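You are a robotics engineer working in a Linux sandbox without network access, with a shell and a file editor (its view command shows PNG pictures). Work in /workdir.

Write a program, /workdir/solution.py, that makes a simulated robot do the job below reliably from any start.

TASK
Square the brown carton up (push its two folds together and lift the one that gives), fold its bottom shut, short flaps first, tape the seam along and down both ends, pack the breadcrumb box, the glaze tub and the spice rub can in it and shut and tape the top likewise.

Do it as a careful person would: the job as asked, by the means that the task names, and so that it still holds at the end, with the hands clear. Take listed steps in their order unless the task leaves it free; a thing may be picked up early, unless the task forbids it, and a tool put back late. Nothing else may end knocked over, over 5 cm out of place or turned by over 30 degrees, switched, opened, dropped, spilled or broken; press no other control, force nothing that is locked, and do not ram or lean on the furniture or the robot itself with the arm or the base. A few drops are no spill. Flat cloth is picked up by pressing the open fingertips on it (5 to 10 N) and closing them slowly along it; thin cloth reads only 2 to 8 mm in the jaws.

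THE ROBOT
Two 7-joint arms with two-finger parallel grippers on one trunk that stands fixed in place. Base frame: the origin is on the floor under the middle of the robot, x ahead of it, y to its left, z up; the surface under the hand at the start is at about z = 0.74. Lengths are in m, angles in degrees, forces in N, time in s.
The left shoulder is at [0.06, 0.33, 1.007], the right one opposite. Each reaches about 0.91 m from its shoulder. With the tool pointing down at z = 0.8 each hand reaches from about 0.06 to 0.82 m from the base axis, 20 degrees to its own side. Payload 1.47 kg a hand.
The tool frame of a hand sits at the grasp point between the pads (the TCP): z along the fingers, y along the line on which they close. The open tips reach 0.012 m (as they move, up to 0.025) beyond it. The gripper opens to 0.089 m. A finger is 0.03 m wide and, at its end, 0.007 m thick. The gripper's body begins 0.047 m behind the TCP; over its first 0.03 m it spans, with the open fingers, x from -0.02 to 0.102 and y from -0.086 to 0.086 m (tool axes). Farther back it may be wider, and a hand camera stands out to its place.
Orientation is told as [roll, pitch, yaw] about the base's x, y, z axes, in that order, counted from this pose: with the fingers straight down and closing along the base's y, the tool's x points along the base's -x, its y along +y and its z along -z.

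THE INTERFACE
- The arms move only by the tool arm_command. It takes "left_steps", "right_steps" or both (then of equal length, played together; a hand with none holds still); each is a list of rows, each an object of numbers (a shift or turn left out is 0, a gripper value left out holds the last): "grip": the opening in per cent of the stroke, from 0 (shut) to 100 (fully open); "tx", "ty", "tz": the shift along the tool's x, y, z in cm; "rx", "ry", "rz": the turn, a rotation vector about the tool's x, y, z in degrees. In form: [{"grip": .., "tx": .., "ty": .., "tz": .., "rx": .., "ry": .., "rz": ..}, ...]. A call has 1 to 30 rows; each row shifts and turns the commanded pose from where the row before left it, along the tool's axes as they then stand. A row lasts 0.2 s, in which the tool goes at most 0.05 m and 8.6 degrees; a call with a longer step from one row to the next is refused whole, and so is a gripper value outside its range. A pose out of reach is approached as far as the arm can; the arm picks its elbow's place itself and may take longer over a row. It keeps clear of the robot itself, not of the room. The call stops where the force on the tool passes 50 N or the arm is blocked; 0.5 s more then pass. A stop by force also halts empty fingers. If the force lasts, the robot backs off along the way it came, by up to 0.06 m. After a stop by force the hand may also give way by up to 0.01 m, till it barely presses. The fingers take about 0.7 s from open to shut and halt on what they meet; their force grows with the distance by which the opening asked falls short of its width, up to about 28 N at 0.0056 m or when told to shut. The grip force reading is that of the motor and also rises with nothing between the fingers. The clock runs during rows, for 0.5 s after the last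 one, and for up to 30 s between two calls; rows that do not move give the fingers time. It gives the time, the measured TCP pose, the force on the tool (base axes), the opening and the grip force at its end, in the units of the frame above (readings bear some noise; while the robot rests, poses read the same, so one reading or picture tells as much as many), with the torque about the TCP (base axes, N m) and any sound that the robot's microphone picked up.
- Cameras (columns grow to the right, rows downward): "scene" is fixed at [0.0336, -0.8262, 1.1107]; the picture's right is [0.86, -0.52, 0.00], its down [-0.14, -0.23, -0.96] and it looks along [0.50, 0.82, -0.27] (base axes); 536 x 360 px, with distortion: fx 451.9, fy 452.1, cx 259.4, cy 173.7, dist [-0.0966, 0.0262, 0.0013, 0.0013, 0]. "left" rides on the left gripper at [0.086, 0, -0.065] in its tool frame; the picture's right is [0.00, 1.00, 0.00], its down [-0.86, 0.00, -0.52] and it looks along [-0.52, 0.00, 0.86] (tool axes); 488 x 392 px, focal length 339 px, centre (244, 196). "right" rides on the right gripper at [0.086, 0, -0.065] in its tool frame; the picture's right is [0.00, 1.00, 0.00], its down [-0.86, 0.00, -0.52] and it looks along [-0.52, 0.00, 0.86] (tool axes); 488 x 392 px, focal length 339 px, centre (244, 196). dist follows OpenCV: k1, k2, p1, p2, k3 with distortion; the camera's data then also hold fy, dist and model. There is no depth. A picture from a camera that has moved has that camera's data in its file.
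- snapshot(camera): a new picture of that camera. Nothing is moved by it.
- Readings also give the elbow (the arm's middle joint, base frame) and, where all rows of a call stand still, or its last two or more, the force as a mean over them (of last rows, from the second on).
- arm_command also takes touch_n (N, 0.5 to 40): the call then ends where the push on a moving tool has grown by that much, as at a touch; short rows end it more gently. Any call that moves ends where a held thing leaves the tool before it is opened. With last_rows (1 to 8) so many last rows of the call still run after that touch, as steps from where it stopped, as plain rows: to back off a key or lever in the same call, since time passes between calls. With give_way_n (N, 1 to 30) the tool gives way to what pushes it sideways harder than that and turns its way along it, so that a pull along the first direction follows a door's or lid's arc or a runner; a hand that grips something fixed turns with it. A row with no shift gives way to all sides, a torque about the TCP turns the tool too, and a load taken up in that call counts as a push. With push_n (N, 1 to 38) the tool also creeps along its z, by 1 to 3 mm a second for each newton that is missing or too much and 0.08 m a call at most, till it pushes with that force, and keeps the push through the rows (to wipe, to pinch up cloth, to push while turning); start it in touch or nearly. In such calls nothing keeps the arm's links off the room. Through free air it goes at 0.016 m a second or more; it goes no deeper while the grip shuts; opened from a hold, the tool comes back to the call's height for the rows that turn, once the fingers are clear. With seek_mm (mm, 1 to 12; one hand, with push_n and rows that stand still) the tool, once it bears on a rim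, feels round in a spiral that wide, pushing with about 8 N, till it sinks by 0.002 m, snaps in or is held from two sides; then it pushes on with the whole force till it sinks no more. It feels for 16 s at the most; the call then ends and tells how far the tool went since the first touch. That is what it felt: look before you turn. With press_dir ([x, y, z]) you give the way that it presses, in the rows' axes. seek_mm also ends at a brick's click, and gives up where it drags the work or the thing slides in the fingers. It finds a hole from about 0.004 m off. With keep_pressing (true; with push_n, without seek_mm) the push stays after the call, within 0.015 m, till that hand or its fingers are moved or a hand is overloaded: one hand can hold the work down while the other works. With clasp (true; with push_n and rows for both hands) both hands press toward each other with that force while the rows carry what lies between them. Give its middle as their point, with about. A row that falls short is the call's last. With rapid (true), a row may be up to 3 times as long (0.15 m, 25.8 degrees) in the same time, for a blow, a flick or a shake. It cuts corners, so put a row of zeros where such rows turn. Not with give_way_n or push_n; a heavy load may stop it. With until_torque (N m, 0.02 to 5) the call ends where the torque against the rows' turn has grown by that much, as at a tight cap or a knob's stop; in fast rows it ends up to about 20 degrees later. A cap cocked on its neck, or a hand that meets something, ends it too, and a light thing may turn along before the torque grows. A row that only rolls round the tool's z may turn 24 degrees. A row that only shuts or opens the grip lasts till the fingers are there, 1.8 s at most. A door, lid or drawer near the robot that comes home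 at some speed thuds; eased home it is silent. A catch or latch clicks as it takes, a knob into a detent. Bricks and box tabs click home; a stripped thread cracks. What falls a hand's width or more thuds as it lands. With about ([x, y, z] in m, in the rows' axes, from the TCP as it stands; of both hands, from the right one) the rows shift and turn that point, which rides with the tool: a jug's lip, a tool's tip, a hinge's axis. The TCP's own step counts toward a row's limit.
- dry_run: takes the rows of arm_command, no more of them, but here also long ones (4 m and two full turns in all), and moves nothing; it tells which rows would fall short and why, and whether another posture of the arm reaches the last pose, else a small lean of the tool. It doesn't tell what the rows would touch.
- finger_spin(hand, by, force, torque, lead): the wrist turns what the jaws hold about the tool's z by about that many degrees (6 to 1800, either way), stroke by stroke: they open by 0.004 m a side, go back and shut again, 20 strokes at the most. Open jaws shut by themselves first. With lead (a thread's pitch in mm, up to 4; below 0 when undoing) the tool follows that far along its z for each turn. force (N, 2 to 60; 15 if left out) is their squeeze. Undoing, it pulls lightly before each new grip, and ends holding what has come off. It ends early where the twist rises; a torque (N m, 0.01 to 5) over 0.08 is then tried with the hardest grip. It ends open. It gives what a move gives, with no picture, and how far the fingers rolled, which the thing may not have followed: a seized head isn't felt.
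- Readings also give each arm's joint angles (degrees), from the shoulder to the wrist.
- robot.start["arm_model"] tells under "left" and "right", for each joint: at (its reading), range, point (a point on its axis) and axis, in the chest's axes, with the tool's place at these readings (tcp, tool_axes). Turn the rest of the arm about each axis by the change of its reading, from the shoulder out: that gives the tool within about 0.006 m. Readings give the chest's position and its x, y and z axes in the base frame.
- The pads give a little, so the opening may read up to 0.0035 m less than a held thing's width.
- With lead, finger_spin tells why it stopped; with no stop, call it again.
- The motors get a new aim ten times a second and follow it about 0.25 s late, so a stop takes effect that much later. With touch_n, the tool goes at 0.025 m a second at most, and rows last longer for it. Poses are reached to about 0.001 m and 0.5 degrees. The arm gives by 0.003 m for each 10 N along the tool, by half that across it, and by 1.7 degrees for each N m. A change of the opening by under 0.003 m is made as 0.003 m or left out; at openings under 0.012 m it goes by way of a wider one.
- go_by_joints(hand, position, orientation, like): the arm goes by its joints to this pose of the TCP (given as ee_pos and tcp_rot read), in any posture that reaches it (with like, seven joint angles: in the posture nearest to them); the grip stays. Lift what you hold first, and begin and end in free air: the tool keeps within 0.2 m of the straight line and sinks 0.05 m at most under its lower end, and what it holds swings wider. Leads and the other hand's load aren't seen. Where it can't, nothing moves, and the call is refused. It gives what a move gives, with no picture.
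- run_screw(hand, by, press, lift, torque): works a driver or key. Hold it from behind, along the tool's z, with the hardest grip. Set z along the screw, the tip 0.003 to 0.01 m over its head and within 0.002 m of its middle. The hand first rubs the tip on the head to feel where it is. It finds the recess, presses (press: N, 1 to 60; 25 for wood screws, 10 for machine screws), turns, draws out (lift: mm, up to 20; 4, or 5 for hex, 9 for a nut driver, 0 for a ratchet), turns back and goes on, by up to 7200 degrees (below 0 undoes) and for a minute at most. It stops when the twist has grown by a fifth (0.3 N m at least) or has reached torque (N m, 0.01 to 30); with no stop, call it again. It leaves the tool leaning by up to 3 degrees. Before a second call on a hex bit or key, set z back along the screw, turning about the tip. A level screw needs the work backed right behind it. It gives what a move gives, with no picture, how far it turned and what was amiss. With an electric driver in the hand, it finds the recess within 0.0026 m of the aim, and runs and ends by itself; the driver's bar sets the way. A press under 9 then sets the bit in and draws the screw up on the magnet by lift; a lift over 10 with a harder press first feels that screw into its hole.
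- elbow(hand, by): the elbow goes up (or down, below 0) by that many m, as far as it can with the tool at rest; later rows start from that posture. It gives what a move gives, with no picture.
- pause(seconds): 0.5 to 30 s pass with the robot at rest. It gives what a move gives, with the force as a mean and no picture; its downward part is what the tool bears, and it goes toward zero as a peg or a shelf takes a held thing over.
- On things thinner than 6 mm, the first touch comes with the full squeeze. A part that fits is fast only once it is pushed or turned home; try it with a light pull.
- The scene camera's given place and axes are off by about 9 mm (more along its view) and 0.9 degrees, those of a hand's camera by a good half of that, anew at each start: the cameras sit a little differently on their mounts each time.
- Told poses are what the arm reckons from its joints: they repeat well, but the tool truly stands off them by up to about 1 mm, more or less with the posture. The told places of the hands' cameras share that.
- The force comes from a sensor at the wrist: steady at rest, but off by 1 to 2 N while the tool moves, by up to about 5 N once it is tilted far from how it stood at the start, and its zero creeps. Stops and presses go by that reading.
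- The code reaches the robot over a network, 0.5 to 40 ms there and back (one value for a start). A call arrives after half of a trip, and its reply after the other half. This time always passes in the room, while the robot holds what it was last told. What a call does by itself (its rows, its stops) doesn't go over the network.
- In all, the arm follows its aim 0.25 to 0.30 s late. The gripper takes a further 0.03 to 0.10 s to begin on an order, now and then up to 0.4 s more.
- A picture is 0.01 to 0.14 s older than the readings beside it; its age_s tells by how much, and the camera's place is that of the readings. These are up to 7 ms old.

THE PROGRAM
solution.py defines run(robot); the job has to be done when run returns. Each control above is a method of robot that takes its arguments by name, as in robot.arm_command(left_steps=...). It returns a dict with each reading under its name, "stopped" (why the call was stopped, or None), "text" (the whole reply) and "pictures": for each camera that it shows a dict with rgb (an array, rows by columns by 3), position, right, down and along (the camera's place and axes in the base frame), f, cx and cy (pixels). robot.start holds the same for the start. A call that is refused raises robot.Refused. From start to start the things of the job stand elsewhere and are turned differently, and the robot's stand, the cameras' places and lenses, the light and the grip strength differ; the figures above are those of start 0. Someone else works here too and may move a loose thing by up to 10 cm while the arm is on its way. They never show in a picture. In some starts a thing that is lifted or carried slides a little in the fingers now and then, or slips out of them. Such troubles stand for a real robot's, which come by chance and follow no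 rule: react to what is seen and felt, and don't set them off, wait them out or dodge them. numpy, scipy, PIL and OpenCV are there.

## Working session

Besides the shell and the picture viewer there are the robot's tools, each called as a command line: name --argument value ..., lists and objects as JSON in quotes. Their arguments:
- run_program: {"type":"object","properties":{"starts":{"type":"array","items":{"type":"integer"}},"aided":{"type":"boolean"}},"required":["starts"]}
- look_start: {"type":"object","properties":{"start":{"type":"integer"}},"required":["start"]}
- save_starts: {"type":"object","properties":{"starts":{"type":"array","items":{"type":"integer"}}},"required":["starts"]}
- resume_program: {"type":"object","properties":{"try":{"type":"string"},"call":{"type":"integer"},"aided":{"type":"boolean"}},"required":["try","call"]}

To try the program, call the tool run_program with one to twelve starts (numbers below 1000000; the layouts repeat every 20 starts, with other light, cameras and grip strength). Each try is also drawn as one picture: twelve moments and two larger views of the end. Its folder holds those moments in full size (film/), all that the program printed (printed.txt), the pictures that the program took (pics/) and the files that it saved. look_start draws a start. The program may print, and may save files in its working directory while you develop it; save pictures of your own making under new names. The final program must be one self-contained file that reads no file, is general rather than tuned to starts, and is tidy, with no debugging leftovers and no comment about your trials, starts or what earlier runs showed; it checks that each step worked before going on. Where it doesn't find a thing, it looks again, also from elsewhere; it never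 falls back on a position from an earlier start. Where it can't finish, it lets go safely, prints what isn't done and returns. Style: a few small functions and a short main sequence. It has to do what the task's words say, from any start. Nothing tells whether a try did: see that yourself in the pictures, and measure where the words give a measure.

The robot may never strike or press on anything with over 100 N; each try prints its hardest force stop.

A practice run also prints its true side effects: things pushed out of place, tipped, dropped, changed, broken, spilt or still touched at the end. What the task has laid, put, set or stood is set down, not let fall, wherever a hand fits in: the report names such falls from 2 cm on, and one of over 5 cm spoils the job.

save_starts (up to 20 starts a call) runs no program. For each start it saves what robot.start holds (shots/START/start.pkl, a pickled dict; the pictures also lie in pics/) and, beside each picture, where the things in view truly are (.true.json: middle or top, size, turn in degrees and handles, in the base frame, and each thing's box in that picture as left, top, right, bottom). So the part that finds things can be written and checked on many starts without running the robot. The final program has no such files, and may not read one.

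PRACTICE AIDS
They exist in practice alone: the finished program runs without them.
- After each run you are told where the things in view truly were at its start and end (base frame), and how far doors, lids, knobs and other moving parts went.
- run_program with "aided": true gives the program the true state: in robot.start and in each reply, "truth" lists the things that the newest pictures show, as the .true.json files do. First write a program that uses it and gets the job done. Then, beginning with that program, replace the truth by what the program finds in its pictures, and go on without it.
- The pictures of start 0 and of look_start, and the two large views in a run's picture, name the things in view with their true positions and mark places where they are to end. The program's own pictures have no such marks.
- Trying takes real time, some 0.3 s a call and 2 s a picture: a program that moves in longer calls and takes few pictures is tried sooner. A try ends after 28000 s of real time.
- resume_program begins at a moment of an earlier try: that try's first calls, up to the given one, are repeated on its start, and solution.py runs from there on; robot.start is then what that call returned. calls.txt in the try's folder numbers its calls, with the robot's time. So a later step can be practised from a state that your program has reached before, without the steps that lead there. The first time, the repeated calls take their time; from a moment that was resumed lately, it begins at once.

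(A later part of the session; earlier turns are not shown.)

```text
truly, at the end (base frame, m): brown carton middle [0.506, -0.182, 0.792], turned -171.0 degrees; brown carton back top flap middle [0.481, -0.069, 0.843], turned to 90.2 degrees (shut 90.0, open 0.0); brown carton right top flap middle [0.422, -0.116, 0.839], turned to 89.9 degrees (shut 90.0, open 0.0); brown carton left top flap middle [0.559, -0.097, 0.839], turned to 89.9 degrees (shut 90.0, open 0.0); brown carton front top flap middle [0.5, -0.144, 0.843], turned to 90.2 degrees (shut 90.0, open 0.0); brown carton back wall middle [0.475, -0.032, 0.792], turned to 92.5 degrees (shut 90.0, open 0.0); red tape gun middle [0.451, -0.358, 0.769], turned 9.0 degrees; brown carton right wall middle [0.385, -0.124, 0.792], turned to 87.5 degrees (shut 90.0, open 0.0); brown carton left wall middle [0.596, -0.089, 0.792], turned to 87.5 degrees (shut 90.0, open 0.0)
truly, parts that move: brown carton back bottom flap turns from 90 (shut) to 0 (open) degrees: 0 at the start, -2.1 to 90.3 on the way, 90 at the end; brown carton right bottom flap turns from 90 (shut) to 0 (open) degrees: -0 at the start, -0 to 141.2 on the way, 89.7 at the end; brown carton front bottom flap turns from 90 (shut) to 0 (open) degrees: 0 at the start, 0 to 90.3 on the way, 90 at the end; brown carton back wall turns from 90 (shut) to 0 (open) degrees: 178 at the start, 45 to 178 on the way, 92.5 at the end; brown carton left bottom flap turns from 90 (shut) to 0 (open) degrees: 0 at the start, 0 to 126.6 on the way, 89.7 at the end; brown carton right wall turns from 90 (shut) to 0 (open) degrees: 2 at the start, 2 to 135 on the way, 87.5 at the end; brown carton left wall turns from 90 (shut) to 0 (open) degrees: 2 at the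 start, 2 to 135.1 on the way, 87.5 at the end; brown carton back top flap turns from 90 (shut) to 0 (open) degrees: 0 at the start, -43.6 to 90.3 on the way, 90.2 at the end

start 76: the program ran to its end; ended at 1245 s after 625 calls; force stops 0; side effects: none; picture: runs/081_start76/film.png
truly, at the start (base frame, m): brown carton middle [0.483, -0.009, 0.742], turned -88.0 degrees; breadcrumb box middle [0.511, 0.209, 0.76], turned -34.0 degrees; brown carton inside top [0.439, -0.01, 0.818], turned -88.0 degrees; glaze tub middle [0.304, 0.211, 0.761], turned 55.0 degrees; spice rub can middle [0.323, 0.093, 0.758], turned -46.0 degrees; brown carton back wall middle [0.488, -0.159, 0.751], turned to 178.0 degrees (shut 90.0, open 0.0); brown carton back bottom flap middle [0.4, -0.162, 0.751], turned to 0.0 degrees (shut 90.0, open 0.0); brown carton right bottom flap middle [0.405, -0.192, 0.744], turned to -0.0 degrees (shut 90.0, open 0.0); brown carton right wall middle [0.49, -0.189, 0.744], turned to 2.0 degrees (shut 90.0, open 0.0); brown carton back top flap middle [0.577, -0.155, 0.751], turned to 0.0 degrees (shut 90.0, open 0.0); brown carton front bottom flap middle [0.394, -0.012, 0.742], turned to 0.0 degrees (shut 90.0, open 0.0); brown carton right top flap middle [0.574, -0.186, 0.744], turned to -0.0 degrees (shut 90.0, open 0.0); brown carton left wall middle [0.482, 0.021, 0.748], turned to 2.0 degrees (shut 90.0, open 0.0); brown carton left bottom flap middle [0.397, 0.018, 0.748], turned to 0.0 degrees (shut 90.0, open 0.0); brown carton front top flap middle [0.572, -0.006, 0.742], turned to 0.0 degrees (shut 90.0, open 0.0); brown carton left top flap middle [0.567, 0.024, 0.748], turned to 0.0 degrees (shut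 90.0, open 0.0)
truly, at the end (base frame, m): brown carton middle [0.452, -0.133, 0.792], turned -89.0 degrees; breadcrumb box middle [0.37, -0.138, 0.764], turned -180.0 degrees; brown carton inside top [0.375, -0.134, 0.748], turned -89.0 degrees; glaze tub middle [0.374, -0.209, 0.769], turned -169.0 degrees; spice rub can middle [0.372, -0.071, 0.765], turned -137.0 degrees; brown carton left top flap middle [0.373, -0.03, 0.877], turned to 0.0 degrees (shut 90.0, open 0.0); brown carton right top flap middle [0.376, -0.244, 0.877], turned to -0.0 degrees (shut 90.0, open 0.0); brown carton front top flap middle [0.466, -0.133, 0.879], turned to -21.5 degrees (shut 90.0, open 0.0); brown carton back top flap middle [0.284, -0.141, 0.878], turned to -22.0 degrees (shut 90.0, open 0.0); brown carton left wall middle [0.373, -0.03, 0.792], turned to 87.5 degrees (shut 90.0, open 0.0); brown carton right wall middle [0.376, -0.244, 0.792], turned to 87.5 degrees (shut 90.0, open 0.0); brown carton back wall middle [0.298, -0.141, 0.792], turned to 92.5 degrees (shut 90.0, open 0.0); brown carton left bottom flap middle [0.376, -0.068, 0.745], turned to 89.7 degrees (shut 90.0, open 0.0)
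truly, parts that move: brown carton back wall turns from 90 (shut) to 0 (open) degrees: 178 at the start, 45 to 178 on the way, 92.5 at the end; brown carton back bottom flap turns from 90 (shut) to 0 (open) degrees: 0 at the start, -2 to 90.3 on the way, 90 at the end; brown carton right bottom flap turns from 90 (shut) to 0 (open) degrees: -0 at the start, -0 to 136.1 on the way, 89.7 at the end; brown carton right wall turns from 90 (shut) to 0 (open) degrees: 2 at the start, 2 to 135 on the way, 87.5 at the end; brown carton back top flap turns from 90 (shut) to 0 (open) degrees: 0 at the start, -44.9 to 4.3 on the way, -22 at the end; brown carton front bottom flap turns from 90 (shut) to 0 (open) degrees: 0 at the start, 0 to 90.3 on the way, 90 at the end; brown carton right top flap turns from 90 (shut) to 0 (open) degrees: -0 at the start, -0 to -0 on the way, -0 at the end; brown carton left wall turns from 90 (shut) to 0 (open) degrees: 2 at the start, 2 to 135.1 on the way, 87.5 at the end
Trying to raise the top's long flaps: the hands did not get to the carton.
Trying to raise the top's long flaps: the hands did not get to the carton.
Trying to raise the top's long flaps: the hands did not get to the carton.
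Trying to raise the top's long flaps: the hands did not get to the carton.
Trying to raise the top's long flaps: the hands did not get to the carton.
Not done: raise the top's long flaps; fold the top's short flaps; turn the top's seam to the tape gun; fold the top's long flaps; tape the top; put the tape gun back

start 77: the program ran to its end; ended at 960 s after 533 calls; force stops 0; side effects: none; picture: runs/081_start77/film.png
truly, at the start (base frame, m): brown carton middle [0.472, -0.002, 0.742], turned -80.0 degrees; breadcrumb box middle [0.511, 0.353, 0.76], turned 175.0 degrees; brown carton inside top [0.428, -0.01, 0.818], turned -80.0 degrees; glaze tub middle [0.699, 0.237, 0.761], turned 1.0 degrees; spice rub can middle [0.577, 0.175, 0.758], turned 57.0 degrees; brown carton left bottom flap middle [0.383, 0.012, 0.748], turned to 0.0 degrees (shut 90.0, open 0.0); brown carton front bottom flap middle [0.384, -0.018, 0.742], turned to 0.0 degrees (shut 90.0, open 0.0); brown carton back bottom flap middle [0.411, -0.166, 0.751], turned to 0.0 degrees (shut 90.0, open 0.0); brown carton left wall middle [0.466, 0.027, 0.748], turned to 2.0 degrees (shut 90.0, open 0.0); brown carton back wall middle [0.499, -0.15, 0.751], turned to 178.0 degrees (shut 90.0, open 0.0); brown carton right bottom flap middle [0.42, -0.195, 0.744], turned to -0.0 degrees (shut 90.0, open 0.0); brown carton right wall middle [0.504, -0.18, 0.744], turned to 2.0 degrees (shut 90.0, open 0.0); brown carton left top flap middle [0.55, 0.042, 0.748], turned to 0.0 degrees (shut 90.0, open 0.0); brown carton front top flap middle [0.559, 0.013, 0.742], turned to 0.0 degrees (shut 90.0, open 0.0); brown carton back top flap middle [0.586, -0.134, 0.751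], turned to 0.0 degrees (shut 90.0, open 0.0); brown carton right top flap middle [0.587, -0.164, 0.744], turned to -0.0 degrees (shut 90.0, open 0.0)
truly, at the end (base frame, m): brown carton middle [0.5, -0.182, 0.792], turned -171.0 degrees; brown carton back top flap middle [0.477, -0.069, 0.843], turned to 90.2 degrees (shut 90.0, open 0.0); brown carton right top flap middle [0.417, -0.117, 0.839], turned to 89.9 degrees (shut 90.0, open 0.0); brown carton left top flap middle [0.553, -0.097, 0.839], turned to 89.9 degrees (shut 90.0, open 0.0); brown carton front top flap middle [0.494, -0.145, 0.843], turned to 90.2 degrees (shut 90.0, open 0.0); brown carton back wall middle [0.471, -0.032, 0.792], turned to 91.9 degrees (shut 90.0, open 0.0); brown carton right wall middle [0.38, -0.124, 0.792], turned to 88.1 degrees (shut 90.0, open 0.0); brown carton left wall middle [0.591, -0.089, 0.792], turned to 88.1 degrees (shut 90.0, open 0.0)
truly, parts that move: brown carton left bottom flap turns from 90 (shut) to 0 (open) degrees: 0 at the start, 0 to 133.2 on the way, 89.7 at the end; brown carton front bottom flap turns from 90 (shut) to 0 (open) degrees: 0 at the start, 0 to 90.3 on the way, 90 at the end; brown carton back bottom flap turns from 90 (shut) to 0 (open) degrees: 0 at the start, -1.7 to 90.3 on the way, 90 at the end; brown carton left wall turns from 90 (shut) to 0 (open) degrees: 2 at the start, 2 to 135 on the way, 88.1 at the end; brown carton back wall turns from 90 (shut) to 0 (open) degrees: 178 at the start, 45 to 178 on the way, 91.9 at the end; brown carton right bottom flap turns from 90 (shut) to 0 (open) degrees: -0 at the start, -0 to 131.1 on the way, 89.7 at the end; brown carton right wall turns from 90 (shut) to 0 (open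) degrees: 2 at the start, 2 to 135 on the way, 88.1 at the end; brown carton left top flap turns from 90 (shut) to 0 (open) degrees: 0 at the start, 0 to 125.1 on the way, 89.9 at the end
Broke off: a thing slipped out of the left hand.
Trying to pack the glaze tub: the glaze tub is not in the carton.

start 78: the program ran to its end; ended at 946 s after 536 calls; force stops 0; side effects: none; picture: runs/081_start78/film.png
truly, at the start (base frame, m): brown carton middle [0.447, -0.071, 0.742], turned -105.0 degrees; breadcrumb box middle [0.314, 0.137, 0.76], turned -82.0 degrees; brown carton inside top [0.404, -0.059, 0.818], turned -105.0 degrees; glaze tub middle [0.437, 0.143, 0.761], turned -179.0 degrees; spice rub can middle [0.356, 0.241, 0.758], turned -142.0 degrees; brown carton back top flap middle [0.494, -0.238, 0.751], turned to 0.0 degrees (shut 90.0, open 0.0); brown carton back wall middle [0.408, -0.216, 0.751], turned to 178.0 degrees (shut 90.0, open 0.0); carton leaflet middle [0.734, -0.148, 0.873], turned -90.0 degrees; brown carton front top flap middle [0.533, -0.093, 0.742], turned to 0.0 degrees (shut 90.0, open 0.0); brown carton left top flap middle [0.537, -0.063, 0.748], turned to 0.0 degrees (shut 90.0, open 0.0); brown carton left wall middle [0.454, -0.042, 0.748], turned to 2.0 degrees (shut 90.0, open 0.0); brown carton back bottom flap middle [0.323, -0.193, 0.751], turned to 0.0 degrees (shut 90.0, open 0.0); red tape gun middle [0.459, -0.484, 0.769], turned 10.0 degrees; brown carton front bottom flap middle [0.361, -0.048, 0.742], turned to 0.0 degrees (shut 90.0, open 0.0); brown carton left bottom flap middle [0.372, -0.02, 0.748], turned to 0.0 degrees (shut 90.0, open 0.0)
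truly, at the end (base frame, m): brown carton middle [0.455, -0.148, 0.792], turned -162.0 degrees; brown carton back top flap middle [0.413, -0.04, 0.843], turned to 90.2 degrees (shut 90.0, open 0.0); brown carton left top flap middle [0.494, -0.055, 0.839], turned to 89.9 degrees (shut 90.0, open 0.0); brown carton front top flap middle [0.443, -0.111, 0.843], turned to 90.2 degrees (shut 90.0, open 0.0); brown carton right top flap middle [0.362, -0.096, 0.839], turned to 89.9 degrees (shut 90.0, open 0.0); brown carton back wall middle [0.401, -0.004, 0.792], turned to 92.3 degrees (shut 90.0, open 0.0); brown carton left wall middle [0.529, -0.042, 0.792], turned to 87.7 degrees (shut 90.0, open 0.0); brown carton right wall middle [0.326, -0.109, 0.792], turned to 87.7 degrees (shut 90.0, open 0.0); red tape gun middle [0.462, -0.483, 0.769], turned 11.0 degrees
truly, parts that move: brown carton back top flap turns from 90 (shut) to 0 (open) degrees: 0 at the start, -45.4 to 90.3 on the way, 90.2 at the end; brown carton back wall turns from 90 (shut) to 0 (open) degrees: 178 at the start, 45 to 178 on the way, 92.3 at the end; brown carton front top flap turns from 90 (shut) to 0 (open) degrees: 0 at the start, -44.2 to 90.3 on the way, 90.2 at the end; brown carton left top flap turns from 90 (shut) to 0 (open) degrees: 0 at the start, 0 to 122.2 on the way, 89.9 at the end; brown carton left wall turns from 90 (shut) to 0 (open) degrees: 2 at the start, 2 to 135.1 on the way, 87.7 at the end; brown carton back bottom flap turns from 90 (shut) to 0 (open) degrees: 0 at the start, -2.1 to 90.3 on the way, 90 at the end; brown carton front bottom flap turns from 90 (shut) to 0 (open) degrees: 0 at the start, 0 to 90.3 on the way, 90 at the end; brown carton left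 bottom flap turns from 90 (shut) to 0 (open) degrees: 0 at the start, 0 to 125.5 on the way, 89.7 at the end
Broke off: a thing slipped out of the left hand.
Trying to pack the breadcrumb box: the breadcrumb box is not in the carton.

start 79: the program ran to its end; ended at 1042 s after 612 calls; force stops 0; side effects: none; picture: runs/081_start79/film.png
truly, at the start (base frame, m): brown carton middle [0.535, 0.067, 0.742], turned -82.0 degrees; breadcrumb box middle [0.544, 0.357, 0.76], turned -170.0 degrees; brown carton inside top [0.491, 0.06, 0.818], turned -82.0 degrees; glaze tub middle [0.369, 0.251, 0.761], turned -141.0 degrees; spice rub can middle [0.487, 0.272, 0.758], turned 171.0 degrees; brown carton back bottom flap middle [0.469, -0.094, 0.751], turned to 0.0 degrees (shut 90.0, open 0.0); brown carton right bottom flap middle [0.477, -0.123, 0.744], turned to -0.0 degrees (shut 90.0, open 0.0); brown carton back wall middle [0.556, -0.082, 0.751], turned to 178.0 degrees (shut 90.0, open 0.0); brown carton front bottom flap middle [0.448, 0.054, 0.742], turned to 0.0 degrees (shut 90.0, open 0.0); brown carton left bottom flap middle [0.447, 0.085, 0.748], turned to 0.0 degrees (shut 90.0, open 0.0); brown carton back top flap middle [0.644, -0.069, 0.751], turned to 0.0 degrees (shut 90.0, open 0.0); red tape gun middle [0.486, -0.299, 0.769], turned 14.0 degrees; brown carton right top flap middle [0.645, -0.1, 0.744], turned to -0.0 degrees (shut 90.0, open 0.0); brown carton left wall middle [0.531, 0.097, 0.748], turned to 2.0 degrees (shut 90.0, open 0.0); brown carton front top flap middle [0.623, 0.079, 0.742], turned to 0.0 degrees (shut 90.0, open 0.0); brown carton left top flap middle [0.615, 0.108, 0.748], turned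 to 0.0 degrees (shut 90.0, open 0.0)
truly, at the end (base frame, m): brown carton middle [0.509, -0.131, 0.792], turned -165.0 degrees; brown carton back top flap middle [0.474, -0.021, 0.843], turned to 90.3 degrees (shut 90.0, open 0.0); brown carton right top flap middle [0.42, -0.073, 0.839], turned to 89.9 degrees (shut 90.0, open 0.0); brown carton left top flap middle [0.553, -0.041, 0.839], turned to 89.9 degrees (shut 90.0, open 0.0); brown carton front top flap middle [0.499, -0.094, 0.843], turned to 90.2 degrees (shut 90.0, open 0.0); brown carton back wall middle [0.464, 0.016, 0.792], turned to 92.5 degrees (shut 90.0, open 0.0); red tape gun middle [0.49, -0.3, 0.769], turned 15.0 degrees; brown carton right wall middle [0.383, -0.084, 0.792], turned to 87.5 degrees (shut 90.0, open 0.0); brown carton left wall middle [0.59, -0.03, 0.792], turned to 87.5 degrees (shut 90.0, open 0.0)
truly, parts that move: brown carton back bottom flap turns from 90 (shut) to 0 (open) degrees: 0 at the start, -2.2 to 90.3 on the way, 90 at the end; brown carton right bottom flap turns from 90 (shut) to 0 (open) degrees: -0 at the start, -0 to 134.5 on the way, 89.7 at the end; brown carton back wall turns from 90 (shut) to 0 (open) degrees: 178 at the start, 45 to 178 on the way, 92.5 at the end; brown carton front bottom flap turns from 90 (shut) to 0 (open) degrees: 0 at the start, 0 to 90.3 on the way, 90 at the end; brown carton left bottom flap turns from 90 (shut) to 0 (open) degrees: 0 at the start, 0 to 132.9 on the way, 89.7 at the end; brown carton back top flap turns from 90 (shut) to 0 (open) degrees: 0 at the start, -44.7 to 90.3 on the way, 90.3 at the end; brown carton right top flap turns from 90 (shut) to 0 (open) degrees: -0 at the start, -0 to 123.8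 on the way, 89.9 at the end; brown carton left wall turns from 90 (shut) to 0 (open) degrees: 2 at the start, 2 to 135.1 on the way, 87.5 at the end
Broke off: a thing slipped out of the left hand.
Trying to pack the glaze tub: the glaze tub is not in the carton.

start 80: the program ran to its end; ended at 859 s after 444 calls; force stops 0; side effects: none; picture: runs/081_start80/film.png
truly, at the start (base frame, m): breadcrumb box middle [0.248, 0.148, 0.76], turned 167.0 degrees; brown carton inside top [0.32, -0.034, 0.818], turned -80.0 degrees; glaze tub middle [0.482, 0.167, 0.761], turned 135.0 degrees; spice rub can middle [0.387, 0.211, 0.758], turned 71.0 degrees; brown carton back top flap middle [0.477, -0.159, 0.751], turned to 0.0 degrees (shut 90.0, open 0.0); brown carton back wall middle [0.39, -0.174, 0.751], turned to 178.0 degrees (shut 90.0, open 0.0); brown carton right top flap middle [0.478, -0.189, 0.744], turned to -0.0 degrees (shut 90.0, open 0.0); brown carton right wall middle [0.395, -0.204, 0.744], turned to 2.0 degrees (shut 90.0, open 0.0); brown carton back bottom flap middle [0.302, -0.189, 0.751], turned to 0.0 degrees (shut 90.0, open 0.0); brown carton front top flap middle [0.452, -0.011, 0.742], turned to 0.0 degrees (shut 90.0, open 0.0); brown carton right bottom flap middle [0.311, -0.218, 0.744], turned to -0.0 degrees (shut 90.0, open 0.0); brown carton left top flap middle [0.443, 0.018, 0.748], turned to 0.0 degrees (shut 90.0, open 0.0); brown carton left wall middle [0.359, 0.004, 0.748], turned to 2.0 degrees (shut 90.0, open 0.0); carton leaflet middle [0.703, -0.194, 0.873], turned -90.0 degrees; brown carton front bottom flap middle [0.277, -0.041, 0.742], turned to 0.0 degrees (shut 90.0, open 0.0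); brown carton left bottom flap middle [0.275, -0.011, 0.748], turned to 0.0 degrees (shut 90.0, open 0.0)
truly, at the end (base frame, m): brown carton middle [0.447, -0.112, 0.792], turned -90.0 degrees; breadcrumb box middle [0.37, -0.116, 0.764], turned 0.0 degrees; glaze tub middle [0.485, 0.172, 0.761], turned 135.0 degrees; spice rub can middle [0.387, 0.211, 0.758], turned 71.0 degrees; brown carton left top flap middle [0.37, -0.008, 0.877], turned to 1.1 degrees (shut 90.0, open 0.0); brown carton right top flap middle [0.369, -0.208, 0.875], turned to 20.7 degrees (shut 90.0, open 0.0); brown carton front top flap middle [0.46, -0.112, 0.879], turned to -21.2 degrees (shut 90.0, open 0.0); brown carton left wall middle [0.37, -0.008, 0.793], turned to 87.7 degrees (shut 90.0, open 0.0); brown carton back top flap middle [0.279, -0.117, 0.879], turned to -22.0 degrees (shut 90.0, open 0.0); brown carton right wall middle [0.369, -0.221, 0.793], turned to 87.7 degrees (shut 90.0, open 0.0); red tape gun middle [0.406, -0.455, 0.769], turned 36.0 degrees
truly, parts that move: brown carton back top flap turns from 90 (shut) to 0 (open) degrees: 0 at the start, -44.9 to 3.4 on the way, -22 at the end; brown carton back wall turns from 90 (shut) to 0 (open) degrees: 178 at the start, 45 to 178 on the way, 92.3 at the end; brown carton right top flap turns from 90 (shut) to 0 (open) degrees: -0 at the start, -0 to 32.9 on the way, 20.7 at the end; brown carton right wall turns from 90 (shut) to 0 (open) degrees: 2 at the start, 2 to 135 on the way, 87.7 at the end; brown carton back bottom flap turns from 90 (shut) to 0 (open) degrees: 0 at the start, -2 to 90.3 on the way, 89.9 at the end; brown carton front top flap turns from 90 (shut) to 0 (open) degrees: 0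 at the start, -43 to 1.5 on the way, -21.2 at the end; brown carton right bottom flap turns from 90 (shut) to 0 (open) degrees: -0 at the start, -0 to 134.3 on the way, 89.8 at the end; brown carton left top flap turns from 90 (shut) to 0 (open) degrees: 0 at the start, 0 to 3.9 on the way, 1.1 at the end
Broke off: the way into the carton is barred.
Trying to pack the glaze tub: the glaze tub is not in the carton.
Broke off: the way into the carton is barred.
Trying to pack the glaze tub: the glaze tub is not in the carton.
Broke off: the way into the carton is barred.
Trying to pack the glaze tub: the glaze tub is not in the carton.
Broke off: the way into the carton is barred.
Trying to pack the glaze tub: the glaze tub is not in the carton.
Broke off: the way into the carton is barred.
Trying to pack the glaze tub: the glaze tub is not in the carton.
Not done: pack the glaze tub; pack the spice rub can; raise the top's long flaps; fold the top's short flaps; turn the top's seam to the tape gun; fold the top's long flaps; tape the top; put the tape gun back

start 81: the program ran to its end; ended at 891 s after 523 calls; force stops 0; side effects: none; picture: runs/081_start81/film.png
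truly, at the start (base frame, m): brown carton middle [0.456, -0.073, 0.742], turned -72.0 degrees; breadcrumb box middle [0.473, 0.095, 0.76], turned 10.0 degrees; brown carton inside top [0.413, -0.087, 0.818], turned -72.0 degrees; glaze tub middle [0.627, 0.359, 0.761], turned 16.0 degrees; spice rub can middle [0.363, 0.247, 0.758], turned 9.0 degrees; brown carton back wall middle [0.502, -0.216, 0.751], turned to 178.0 degrees (shut 90.0, open 0.0); brown carton back bottom flap middle [0.418, -0.243, 0.751], turned to 0.0 degrees (shut 90.0, open 0.0); brown carton left wall middle [0.446, -0.045, 0.748], turned to 2.0 degrees (shut 90.0, open 0.0); brown carton front bottom flap middle [0.371, -0.101, 0.742], turned to 0.0 degrees (shut 90.0, open 0.0); brown carton left bottom flap middle [0.366, -0.071, 0.748], turned to 0.0 degrees (shut 90.0, open 0.0); brown carton right bottom flap middle [0.431, -0.271, 0.744], turned to -0.0 degrees (shut 90.0, open 0.0); brown carton back top flap middle [0.587, -0.188, 0.751], turned to 0.0 degrees (shut 90.0, open 0.0); brown carton left top flap middle [0.527, -0.018, 0.748], turned to 0.0 degrees (shut 90.0, open 0.0); brown carton front top flap middle [0.54, -0.046, 0.742], turned to 0.0 degrees (shut 90.0, open 0.0); brown carton right top flap middle [0.592, -0.218, 0.744], turned to -0.0 degrees (shut 90.0, open 0.0); carton leaflet middle [0.724, -0.024, 0.873], turned -75.0 degrees
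truly, at the end (base frame, m): brown carton middle [0.454, -0.151, 0.792], turned -163.0 degrees; brown carton back top flap middle [0.415, -0.042, 0.843], turned to 90.2 degrees (shut 90.0, open 0.0); brown carton left top flap middle [0.495, -0.06, 0.839], turned to 89.9 degrees (shut 90.0, open 0.0); brown carton right top flap middle [0.363, -0.097, 0.839], turned to 89.9 degrees (shut 90.0, open 0.0); brown carton front top flap middle [0.443, -0.115, 0.843], turned to 90.2 degrees (shut 90.0, open 0.0); brown carton back wall middle [0.404, -0.006, 0.792], turned to 92.1 degrees (shut 90.0, open 0.0); brown carton left wall middle [0.531, -0.047, 0.792], turned to 87.9 degrees (shut 90.0, open 0.0); brown carton right wall middle [0.327, -0.11, 0.792], turned to 87.9 degrees (shut 90.0, open 0.0); red tape gun middle [0.509, -0.401, 0.769], turned 24.0 degrees
truly, parts that move: brown carton back wall turns from 90 (shut) to 0 (open) degrees: 178 at the start, 45 to 178 on the way, 92.1 at the end; brown carton back bottom flap turns from 90 (shut) to 0 (open) degrees: 0 at the start, -2.2 to 90.3 on the way, 90 at the end; brown carton left wall turns from 90 (shut) to 0 (open) degrees: 2 at the start, 2 to 135.1 on the way, 87.9 at the end; brown carton front bottom flap turns from 90 (shut) to 0 (open) degrees: 0 at the start, 0 to 90.3 on the way, 90 at the end; brown carton left bottom flap turns from 90 (shut) to 0 (open) degrees: 0 at the start, 0 to 128 on the way, 89.7 at the end; brown carton right bottom flap turns from 90 (shut) to 0 (open) degrees: -0 at the start, -0 to 138.2 on the way, 89.7 at the end; brown carton back top flap turns from 90 (shut) to 0 (open) degrees: 0 at the start, -44.4 to 90.3 on the way, 90.2 at the end; brown carton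 left top flap turns from 90 (shut) to 0 (open) degrees: 0 at the start, 0 to 121.9 on the way, 89.9 at the end

start 82: the program ran to its end; ended at 898 s after 495 calls; force stops 0; side effects: none; picture: runs/081_start82/film.png
truly, at the start (base frame, m): brown carton middle [0.318, -0.088, 0.742], turned -79.0 degrees; breadcrumb box middle [0.269, 0.131, 0.76], turned -114.0 degrees; brown carton inside top [0.274, -0.096, 0.818], turned -79.0 degrees; glaze tub middle [0.442, 0.134, 0.761], turned 12.0 degrees; spice rub can middle [0.429, 0.243, 0.758], turned -160.0 degrees; brown carton back top flap middle [0.433, -0.218, 0.751], turned to 0.0 degrees (shut 90.0, open 0.0); brown carton front top flap middle [0.405, -0.071, 0.742], turned to 0.0 degrees (shut 90.0, open 0.0); brown carton left top flap middle [0.395, -0.042, 0.748], turned to 0.0 degrees (shut 90.0, open 0.0); brown carton right top flap middle [0.435, -0.249, 0.744], turned to -0.0 degrees (shut 90.0, open 0.0); brown carton back wall middle [0.346, -0.235, 0.751], turned to 178.0 degrees (shut 90.0, open 0.0); brown carton left wall middle [0.312, -0.058, 0.748], turned to 2.0 degrees (shut 90.0, open 0.0); brown carton right wall middle [0.352, -0.265, 0.744], turned to 2.0 degrees (shut 90.0, open 0.0); carton leaflet middle [0.693, -0.057, 0.873], turned -84.0 degrees; brown carton back bottom flap middle [0.259, -0.252, 0.751], turned to 0.0 degrees (shut 90.0, open 0.0); brown carton front bottom flap middle [0.23, -0.105, 0.742], turned to 0.0 degrees (shut 90.0, open 0.0); brown carton left bottom flap middle [0.228, -0.075, 0.748], turned to 0.0 degrees (shut 90.0, open 0.0)
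truly, at the end (base frame, m): brown carton middle [0.418, -0.103, 0.792], turned -154.0 degrees; brown carton back top flap middle [0.362, -0.002, 0.843], turned to 90.3 degrees (shut 90.0, open 0.0); brown carton left top flap middle [0.444, -0.006, 0.839], turned to 89.9 degrees (shut 90.0, open 0.0); brown carton front top flap middle [0.401, -0.068, 0.843], turned to 90.2 degrees (shut 90.0, open 0.0); brown carton right top flap middle [0.319, -0.064, 0.839], turned to 90.0 degrees (shut 90.0, open 0.0); brown carton back wall middle [0.345, 0.032, 0.792], turned to 92.4 degrees (shut 90.0, open 0.0); brown carton left wall middle [0.478, 0.012, 0.792], turned to 87.6 degrees (shut 90.0, open 0.0); brown carton right wall middle [0.286, -0.082, 0.792], turned to 87.6 degrees (shut 90.0, open 0.0)
truly, parts that move: brown carton back top flap turns from 90 (shut) to 0 (open) degrees: 0 at the start, -47.9 to 90.3 on the way, 90.3 at the end; brown carton front top flap turns from 90 (shut) to 0 (open) degrees: 0 at the start, -44.3 to 90.3 on the way, 90.2 at the end; brown carton left top flap turns from 90 (shut) to 0 (open) degrees: 0 at the start, 0 to 122.7 on the way, 89.9 at the end; brown carton right top flap turns from 90 (shut) to 0 (open) degrees: -0 at the start, -0 to 125.1 on the way, 90 at the end; brown carton back wall turns from 90 (shut) to 0 (open) degrees: 178 at the start, 45 to 178 on the way, 92.4 at the end; brown carton left wall turns from 90 (shut) to 0 (open) degrees: 2 at the start, 2 to 135.1 on the way, 87.6 at the end; brown carton right wall turns from 90 (shut) to 0 (open) degrees: 2 at the start, 2 to 135 on the way, 87.6 at the end; brown carton back bottom flap turns from 90 (shut) to 0 (open) degrees: 0 at the start,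 -2 to 90.3 on the way, 90 at the end

start 83: the program ran to its end; ended at 867 s after 495 calls; force stops 0; side effects: none; picture: runs/081_start83/film.png
truly, at the start (base frame, m): brown carton middle [0.42, -0.078, 0.742], turned -77.0 degrees; breadcrumb box middle [0.414, 0.238, 0.76], turned -94.0 degrees; brown carton inside top [0.377, -0.088, 0.818], turned -77.0 degrees; glaze tub middle [0.397, 0.092, 0.761], turned -76.0 degrees; spice rub can middle [0.599, 0.102, 0.758], turned -159.0 degrees; brown carton back wall middle [0.455, -0.224, 0.751], turned to 178.0 degrees (shut 90.0, open 0.0); brown carton back bottom flap middle [0.368, -0.244, 0.751], turned to 0.0 degrees (shut 90.0, open 0.0); brown carton right wall middle [0.462, -0.253, 0.744], turned to 2.0 degrees (shut 90.0, open 0.0); brown carton back top flap middle [0.541, -0.203, 0.751], turned to 0.0 degrees (shut 90.0, open 0.0); brown carton right bottom flap middle [0.379, -0.272, 0.744], turned to -0.0 degrees (shut 90.0, open 0.0); brown carton left wall middle [0.414, -0.048, 0.748], turned to 2.0 degrees (shut 90.0, open 0.0); brown carton front bottom flap middle [0.334, -0.098, 0.742], turned to 0.0 degrees (shut 90.0, open 0.0); brown carton right top flap middle [0.544, -0.234, 0.744], turned to -0.0 degrees (shut 90.0, open 0.0); brown carton left bottom flap middle [0.331, -0.068, 0.748], turned to 0.0 degrees (shut 90.0, open 0.0); brown carton front top flap middle [0.507, -0.057, 0.742], turned to 0.0 degrees (shut 90.0, open 0.0); brown carton left top flap middle [0.496, -0.029, 0.748], turned to 0.0 degrees (shut 90.0, open 0.0)
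truly, at the end (base frame, m): brown carton middle [0.504, -0.182, 0.792], turned -169.0 degrees; brown carton back top flap middle [0.476, -0.07, 0.843], turned to 90.2 degrees (shut 90.0, open 0.0); brown carton right top flap middle [0.418, -0.119, 0.839], turned to 89.9 degrees (shut 90.0, open 0.0); brown carton left top flap middle [0.554, -0.096, 0.839], turned to 89.9 degrees (shut 90.0, open 0.0); brown carton front top flap middle [0.497, -0.145, 0.843], turned to 90.2 degrees (shut 90.0, open 0.0); brown carton back wall middle [0.469, -0.033, 0.792], turned to 92.5 degrees (shut 90.0, open 0.0); brown carton right wall middle [0.381, -0.127, 0.792], turned to 87.5 degrees (shut 90.0, open 0.0); brown carton left wall middle [0.591, -0.088, 0.792], turned to 87.5 degrees (shut 90.0, open 0.0); red tape gun middle [0.513, -0.461, 0.769], turned -7.0 degrees
truly, parts that move: brown carton back wall turns from 90 (shut) to 0 (open) degrees: 178 at the start, 45 to 178 on the way, 92.5 at the end; brown carton back bottom flap turns from 90 (shut) to 0 (open) degrees: 0 at the start, -2.1 to 90.3 on the way, 90 at the end; brown carton right wall turns from 90 (shut) to 0 (open) degrees: 2 at the start, 2 to 135 on the way, 87.5 at the end; brown carton back top flap turns from 90 (shut) to 0 (open) degrees: 0 at the start, -46.8 to 90.3 on the way, 90.2 at the end; brown carton right bottom flap turns from 90 (shut) to 0 (open) degrees: -0 at the start, -0 to 136.7 on the way, 89.7 at the end; brown carton left wall turns from 90 (shut) to 0 (open) degrees: 2 at the start, 2 to 135.1 on the way, 87.5 at the end; brown carton front bottom flap turns from 90 (shut) to 0 (open) degrees: 0 at the start, 0 to 90.3 on the way, 90 at the end; brown carton right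 top flap turns from 90 (shut) to 0 (open) degrees: -0 at the start, -0 to 125.3 on the way, 89.9 at the end
```

```bash
cd /workdir; ls runs/081_start76 runs/081_start76/film; ls runs/081_start80/pics | wc -l; head -c 1500 runs/081_start76/calls.txt
```

```text
runs/081_start76:
calls.txt
film
film.png
pics
printed.txt
solution.py

runs/081_start76/film:
00_0s.png
01_38s.png
02_85s.png
03_141s.png
04_200s.png
05_283s.png
06_400s.png
07_557s.png
08_732s.png
09_909s.png
10_1067s.png
11_1245s.png
218
1 5.6 s go_by_joints
2 8.1 s go_by_joints
3 8.2 s snapshot
4 9.3 s arm_command
5 11.3 s go_by_joints
6 11.3 s snapshot
7 14.7 s go_by_joints
8 14.7 s snapshot
9 17.0 s go_by_joints
10 17.0 s snapshot
11 19.8 s go_by_joints
12 22.2 s go_by_joints
13 22.2 s snapshot
14 24.0 s go_by_joints
15 25.5 s go_by_joints
16 25.5 s snapshot
17 27.9 s go_by_joints
18 28.0 s snapshot
19 37.6 s arm_command
20 39.7 s go_by_joints
21 42.1 s go_by_joints
22 43.9 s arm_command
23 43.9 s snapshot
24 43.9 s snapshot
25 48.4 s arm_command
26 48.4 s snapshot
27 48.4 s snapshot
28 49.5 s arm_command
29 50.3 s arm_command
30 51.1 s arm_command
31 51.9 s arm_command
32 52.6 s arm_command
33 59.2 s arm_command
34 63.4 s arm_command
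35 73.9 s pause
36 78.5 s arm_command
37 80.3 s arm_command
38 83.0 s arm_command
39 85.5 s go_by_joints
40 85.5 s snapshot
41 87.0 s arm_command
42 89.3 s go_by_joints
43 89.4 s snapshot
44 91.2 s arm_command
45 92.6 s go_by_joints
46 94.2 s go_by_joints
47 96.9 s arm_command
48 96.9 s snapshot
49 96.9 s snapshot
50 101.9 s arm_command
51 101.9 s snapshot
52 101.9 s snapshot
53 103.5 s arm_command
54 104.2 s arm_command
55 105.0 s arm_command
56 105.8 s arm_command
57 106.6 s arm_command
58 111.3 s arm_command
59 112.7 s arm_command
60 115.5 s arm_command
61 117.2 s go_by_joints
62 117.2 s snapshot
63 118.7 s arm_command
64 120.7 s go_by_joints
65 120.7 s snapshot
66 124.8 s arm_command
67 126.4 s go_by_joints
68 128.8 s go_by_joints
69 130.2 s arm_command
70 130.2 s snapsho
```

```bash
cd /workdir; cat src/1_base.py src/2_arms.py
```

```text
"""Squares a flat carton, tapes its bottom, packs three goods in it and tapes its top."""
import itertools
from collections import Counter
from contextlib import contextmanager, suppress
from typing import NamedTuple

import cv2
import numpy as np
from scipy.optimize import least_squares, minimize
from scipy.spatial.transform import Rotation

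X, Y, Z = np.eye(3)
HANDS = ("left", "right")
SIDE = {"left": 1, "right": -1}
TOOL_DOWN = np.diag([-1.0, 1.0, -1.0])
TABLE = 0.74
CRUISE = 1.08           # height at which the hands pass over everything
TIP = 0.0244            # reach of the shut fingertips beyond the TCP
FINGER = 0.015          # half the width of a finger
STROKE = 0.089
ATTEMPTS = 5


class Trouble(Exception):
    """A step did not work out."""


# ---------------------------------------------------------------- geometry

def vec(*values):
    return np.array(values, float)


def unit(v):
    return v / np.linalg.norm(v)


def turn(axis, degrees):
    return Rotation.from_rotvec(unit(axis) * degrees, degrees=True).as_matrix()


def toward(a, b, degrees):
    """The direction a, swung by an angle toward the direction b across it."""
    return a * np.cos(np.radians(degrees)) + b * np.sin(np.radians(degrees))


def frame(z, x):
    """Tool axes with the fingers along z and the camera on the side of x."""
    z = unit(z)
    x = unit(x - z * (x @ z))
    return np.column_stack([x, np.cross(z, x), z])


def ramp(value, start, end):
    return float(np.clip((value - start) / (end - start), 0, 1))


class Pose(NamedTuple):
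    p: np.ndarray
    R: np.ndarray

    def moved(self, shift):
        return Pose(self.p + shift, self.R)

    def at_height(self, z):
        return Pose(vec(*self.p[:2], z), self.R)

    def turn_to(self, other):
        return Rotation.from_matrix(self.R.T @ other.R).as_rotvec(degrees=True)

    def blend(self, other, k):
        part = Rotation.from_rotvec(self.turn_to(other) * k, degrees=True).as_matrix()
        return Pose(self.p + (other.p - self.p) * k, self.R @ part)

    def steps_to(self, other, step, degrees=8):
        return max(1, int(np.ceil(max(np.linalg.norm(other.p - self.p) / step,
                                      np.linalg.norm(self.turn_to(other)) / degrees))))

    def line_to(self, other, count):
        return [self.blend(other, (i + 1) / count) for i in range(count)]


def backed(pose, distance):
    return pose.moved(-distance * pose.R[:, 2])


def tool_at(point, R, offset):
    """The pose that puts a point given in the tool frame at a place."""
    return Pose(point - R @ offset, R)


# ---------------------------------------------------------------- arms

MOST_STRAIN = 30
POLE = vec(-0.11, 0)        # stands on the robot's stand, behind the arms
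PARKED = Pose(vec(0.5, 0.28, 1.25), frame(-Z, -Y))      # the left hand, out of the right one's way


class Arm:
    """Kinematics of one arm, used to pick a posture that suits a whole path."""

    def __init__(self, start, hand):
        model, chest = start["arm_model"][hand], np.array(start["chest position"])
        self.side = SIDE[hand]
        self.zero = np.array(model["at"])
        self.low, self.high = np.array(model["range"]).T
        self.points = np.array(model["point"]) + chest
        self.axes = [unit(np.array(axis)) for axis in model["axis"]]
        self.skews = [np.cross(np.eye(3), axis) for axis in self.axes]
        self.tool = Pose(np.array(model["tcp"]) + chest,
                         Rotation.from_matrix(np.array(model["tool_axes"]).T).as_matrix())
        self.wall = max(0.48, (self.points[3] + 0.1 * self.axes[3])[1] + 0.05)     # the wall on the left is no nearer

    def forward(self, joints):
        """The tool's pose, and a point on each joint's axis with its direction."""
        R, shift, points, axes = np.eye(3), np.zeros(3), [], []
        for axis, point, skew, angle in zip(self.axes, self.points, self.skews, np.radians(joints - self.zero)):
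            points.append(R @ point + shift)
            axes.append(R @ axis)
            part = np.eye(3) + np.sin(angle) * skew + (1 - np.cos(angle)) * skew @ skew
            shift, R = shift + R @ (point - part @ point), R @ part
        return Pose(R @ self.tool.p + shift, R @ self.tool.R), np.array(points), np.array(axes)

    def solve(self, goal, joints, stride=0.07):
        """The joints that the arm would settle in at a pose, or None."""
        for _ in range(30):
            pose, points, axes = self.forward(joints)
            error = np.r_[goal.p - pose.p, 0.3 * pose.R @ np.radians(pose.turn_to(goal))]
            if np.linalg.norm(error) < 3e-4:
                return joints
            J = np.vstack([np.cross(axes, pose.p - points).T, 0.3 * axes.T])
            change = J.T @ np.linalg.solve(J @ J.T + 1e-5 * np.eye(6), error)
            joints = np.clip(joints + np.degrees(change) * min(1, stride / np.abs(change).max()), self.low, self.high)
        return None

    def strain(self, joints):
        """Grows near joint limits, in awkward postures and near the wall, the pole or the other shoulder."""
        _, points, axes = self.forward(joints)
        elbow, housing = points[3], points[3] + 0.1 * axes[3]
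        forearm = np.vstack([housing, points[5] + self.side * np.outer((0.15, 0.25, 0.34), axes[4])])
        excess = [*(22 - np.minimum(joints - self.low, self.high - joints)) / 7,
                  (abs(joints[2]) - 55 - abs(joints[1]) / 2) / 18,
                  (35 - joints[3]) / 10, (joints[3] - 155) / (4 if self.side > 0 else 12),
                  (28 - joints[5]) / 8,
                  (1.2 - elbow[2]) / 0.1, (0.27 - self.side * elbow[1]) / 0.06,
                  (housing[1] + 0.085 - self.wall) / 0.009,
                  (0.16 - np.linalg.norm(forearm[:, :2] - POLE, axis=1).min()) / 0.014,
                  (0.225 - np.linalg.norm(points[5:, :2] - points[0, :2] * (1, -1), axis=1).min()) / 0.008]
        return float(np.sum(np.maximum(excess, 0) ** 2))

    def path_strain(self, joints, path, enough):
        """The most strain on a path from a posture at its start; endless once it is more than enough."""
        poses, worst = path[:1], 0
        for pose in path[1:]:
            if poses[-1].steps_to(pose, 0.02, 6) > 1 or pose is path[-1]:
                poses += poses[-1].line_to(pose, poses[-1].steps_to(pose, 0.05, 12))
        for pose in poses:
            joints = self.solve(pose, joints)
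            worst = np.inf if joints is None else max(worst, self.strain(joints))
            if worst > enough:
                return np.inf
        return worst

    def legs(self, start, end):
        """Postures that lead from one to another while the tool stays near the straight line."""
        a, b, middle = (self.forward(joints)[0].p for joints in (start, end, (start + end) / 2))
        count = int(np.sqrt(np.linalg.norm(middle - (a + b) / 2) / 0.05)) + 1
        legs = []
        for k in np.arange(1, count) / count:
            joints = start + (end - start) * k
            for _ in range(6):
                pose, points, axes = self.forward(joints)
                J = np.cross(axes, pose.p - points).T
                joints = joints + 0.7 * np.degrees(np.linalg.pinv(J) @ (a + (b - a) * k - pose.p))
            legs.append(joints)
        return legs + [end]

    def swing_strain(self, start, end):
        stops = [start] + self.legs(start, end)
        on_way = stops[1:-1] + [(a + b) / 2 for a, b in zip(stops, stops[1:])]
        return max(0, max(map(self.strain, on_way)) - self.strain(start)) / 2 + np.abs(end - start).max() / 400

    def postures(self, path, now):
        """Postures at a path's first pose as (strain, joints), the easiest first."""
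        dx, dy, _ = path[0].p - self.points[0]
        heading = -self.side * np.degrees(np.arctan2(dy, dx))
        seeds = [now] + [vec(heading - swivel, 15, swivel, 120, 0, 60, roll)
                         for swivel in (0, 15, 30, -15, 45, -30, 60, -45, 80, -65, 100) for roll in (0, -110, 110)]
        found, least = [], MOST_STRAIN
        for joints in (self.solve(path[0], seed, 0.4) for seed in seeds):
            if joints is not None and all(np.abs(joints - other).max() > 5 for _, other in found):
                strain = self.path_strain(joints, path, least + 2)
                found.append((strain + self.swing_strain(now, joints) if strain < np.inf else strain, joints))
                least = min(least, found[-1][0])
        return sorted((item for item in found if item[0] < MOST_STRAIN), key=lambda item: item[0])


class Hands:
    """Both hands: keeps the last readings and turns paths of poses into rows."""

    def __init__(self, robot):
        self.robot = robot
        self.arms = {hand: Arm(robot.start, hand) for hand in HANDS}
        self.reading = robot.start
        self.aim = {hand: self.pose(hand) for hand in HANDS}
        self.clear = dict.fromkeys(HANDS, CRUISE)       # the height from which a hand is free to leave
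        self.carrying = {}          # the least opening at which a hand still has its load
        self.holding_down = set()
        self.heard = Counter()

    @property
    def free(self):
        return [hand for hand in HANDS if hand not in self.carrying and hand not in self.holding_down]

    def pose(self, hand):
        R = Rotation.from_euler("xyz", self.reading[hand + "_tcp_rot"], degrees=True).as_matrix()
        return Pose(np.array(self.reading[hand + "_ee_pos"]), R @ TOOL_DOWN)

    def force(self, hand):
        return np.array(self.reading[hand + "_wrist_force"])

    def width(self, hand):
        return self.reading[hand + "_grip_width"]

    def joints(self, hand):
        return np.array(self.reading[hand + "_joint angles"])

    def note(self, reply, aims=()):
        """Takes in a call's reply and checks the loads; gives why the call was stopped."""
        self.reading, stop = reply, reply["stopped"] or ""
        self.heard.update(reply["text"].partition("heard: ")[2].partition("\n")[0].split(", "))
        self.aim.update({hand: self.pose(hand) for hand in HANDS} if stop else aims)
        for hand, least in list(self.carrying.items()):
            if self.width(hand) < least:
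                del self.carrying[hand]
                raise Trouble(f"a thing slipped out of the {hand} hand")
        if stop and "as much as was asked" not in stop and "held thing left" not in stop:
            raise Trouble(f"the arm was stopped: {stop}")
        return stop

    def rows(self, hand, poses, grip):
        rows = []
        for a, b in zip([self.aim[hand]] + poses, poses):
            values = np.r_[100 * a.R.T @ (b.p - a.p), a.turn_to(b)]
            rows.append(dict(zip(("tx", "ty", "tz", "rx", "ry", "rz"), map(float, values))))
            if grip is not None:
                rows[-1]["grip"] = float(grip[hand] if isinstance(grip, dict) else grip)
        return rows

    def sample(self, paths, step):
        """Cuts paths into rows, so that the hands reach their waypoints together."""
        poses = {hand: [self.aim[hand]] for hand in paths}
        for i in range(max(map(len, paths.values()), default=0)):
            goals = {hand: path[min(i, len(path) - 1)] for hand, path in paths.items()}
            count = max(poses[hand][-1].steps_to(goal, step) for hand, goal in goals.items())
            for hand, goal in goals.items():
                poses[hand] += poses[hand][-1].line_to(goal, count)
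        return part(poses, 1)

    def move(self, paths, step=0.045, grip=None, **options):
        """Follows {hand: waypoints}; tells whether an asked-for touch ended the move."""
        todo = self.sample(paths, step)
        pushes = {hand: [self.aim[hand]] for hand in self.holding_down - set(paths)}
        while any(todo.values()):
            batch = part(todo, 0, 30)
            steps = {hand + "_steps": self.rows(hand, poses, grip) for hand, poses in batch.items()}
            stop = self.note(self.robot.arm_command(**steps, **options), {hand: batch[hand][-1] for hand in batch})
            if stop:
                self.move(pushes)       # a stop also ends the push of a hand that stands still
            if "as much as was asked" in stop:
                return True
            if stop:        # fingers that leave a pressed flap count as losing a thing: go on from there
                gaps = [[self.aim[hand].steps_to(pose, 0.001, 0.5) for pose in batch[hand]] for hand in batch]
                todo = self.sample(part(todo, int(np.argmin(np.sum(gaps, axis=0)))), step * 1.05)
            else:
                todo = part(todo, 30)
                self.check_arrival(paths)
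        return False

    def check_arrival(self, hands):
        """A row that is out of reach for one hand ends the call for both."""
        if "out of reach" in self.reading["text"]:
            short = max(self.aim[hand].steps_to(self.pose(hand), 0.015, 5) for hand in hands)
            self.aim.update({hand: self.pose(hand) for hand in hands})
            if short > 1:
                raise Trouble("a hand fell short of its aim")

    def wait(self, seconds):
        self.note(self.robot.pause(seconds=seconds))

    def shift(self, hand, by, **options):
        return self.move({hand: [self.aim[hand].moved(by)]}, **options)

    def take(self, hand, least, most):
        """Shuts the fingers and checks that they hold something of the right width."""
        self.shift(hand, 0, grip=0)
        if not least <= self.width(hand) <= most:
            self.release(hand, 0.025)
            raise Trouble(f"the {hand} hand did not get hold")
        self.carrying[hand] = least

    def release(self, hand, by):
        self.carrying.pop(hand, None)
        self.shift(hand, 0, grip=100 * min(1, (self.width(hand) + by) / STROKE))

    def press(self, hand, direction, newtons, reach, free=None, give=0.0004):
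        """Creeps along a direction until the hand pushes that much harder than when free, or its load pries it open."""
        start, free = self.aim[hand].p, self.force(hand) if free is None else free
        pried = self.width(hand) + (0.0006 if hand in self.carrying else STROKE)
        while (missing := newtons - (free - self.force(hand)) @ direction) > 0.5 and self.width(hand) < pried:
            if (self.aim[hand].p - start) @ direction > reach:
                raise Trouble(f"the {hand} hand felt nothing to press on")
            self.shift(hand, direction * np.clip(missing * give, 0.001, 0.002 + 2.5 * give))

    def let_go(self):
        """Sets down what is carried and takes both hands away."""
        for hand in list(self.carrying):
            self.move({hand: [self.aim[hand].at_height(TABLE + 0.03)]}, touch_n=4)
            self.release(hand, 0.012)
        self.holding_down.clear()
        low = [hand for hand in HANDS if self.aim[hand].p[2] < self.clear[hand] - 0.01]
        with suppress(Trouble):
            self.move({hand: [backed(self.aim[hand], 0.03)] for hand in low}, step=0.015)
        self.withdraw()

    def withdraw(self):
        """Takes the free hands straight up and over to their own sides."""
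        paths = {hand: [pose.at_height(max(self.clear[hand], pose.p[2])), aside(hand, pose)]
                 for hand, pose in self.aim.items()
                 if hand in self.free and np.linalg.norm(aside(hand, pose).p - pose.p) > 0.01}
        try:
            self.move(paths)
        except Trouble:     # the way up is barred
            if self.move(part(paths, 1), touch_n=10):
                raise

    def swing(self, hand, path):
        """Goes by the joints to a path's first pose, in the posture that suits the whole path."""
        arm = self.arms[hand]
        for strain, joints in arm.postures(path, self.joints(hand))[:6]:
            try:
                for leg in arm.legs(self.joints(hand), joints):
                    self.go_by_joints(hand, arm.forward(leg)[0], leg)
            except self.robot.Refused:
                continue
            if arm.path_strain(self.joints(hand), path, strain + 3) < np.inf:       # it may end in another posture
                return
        raise Trouble(f"the {hand} arm has no posture for its next path")

    def go_by_joints(self, hand, pose, joints):
        angles = Rotation.from_matrix(pose.R @ TOOL_DOWN).as_euler("xyz", degrees=True)
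        self.reading = self.robot.go_by_joints(hand=hand, position=pose.p.tolist(),
                                               orientation=angles.tolist(), like=joints.tolist())
        if self.note(self.reading, {hand: self.pose(hand)}):
            raise Trouble(f"the {hand} arm was stopped on its way")

    def effort(self, hand, path):
        postures = self.arms[hand].postures(round_trip(hand, path), self.joints(hand))
        return postures[0][0] if postures else np.inf

    def ready(self, paths, grip=None):
        """Brings hands from above to the first poses of their paths."""
        self.withdraw()
        if "left" in set(self.free) - set(paths):
            if max(pose.p[1] for pose in paths["right"]) > self.aim["left"].p[1] - 0.22:
                self.swing("left", [PARKED])
        trips = {hand: round_trip(hand, path) for hand, path in paths.items()}
        for hand, trip in trips.items():
            self.swing(hand, trip)
            self.clear[hand] = trip[1].p[2]
        self.move(part(trips, 1, 3), grip=grip)


def part(paths, start, stop=None):
    return {hand: path[start:stop] for hand, path in paths.items()}


def aside(hand, pose):
    """A pose at cruising height, with the fingers turned down, that leaves the middle to the other hand."""
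    y = np.clip(pose.p[1], 0.03, 0.28) if hand == "left" else min(pose.p[1], -0.33)
    upright = Rotation.align_vectors([-Z], [pose.R[:, 2]])[0].as_matrix()
    return Pose(vec(np.clip(pose.p[0], 0.42, 0.5), y, max(CRUISE, pose.p[2])), upright @ pose.R)


def round_trip(hand, path):
    """A path with the ways to it and from it, at the height of its higher end."""
    entering, leaving = (pose.at_height(max(path[0].p[2], path[-1].p[2])) for pose in (path[0], path[-1]))
    return [aside(hand, entering), entering, *path, leaving, aside(hand, leaving)]
```

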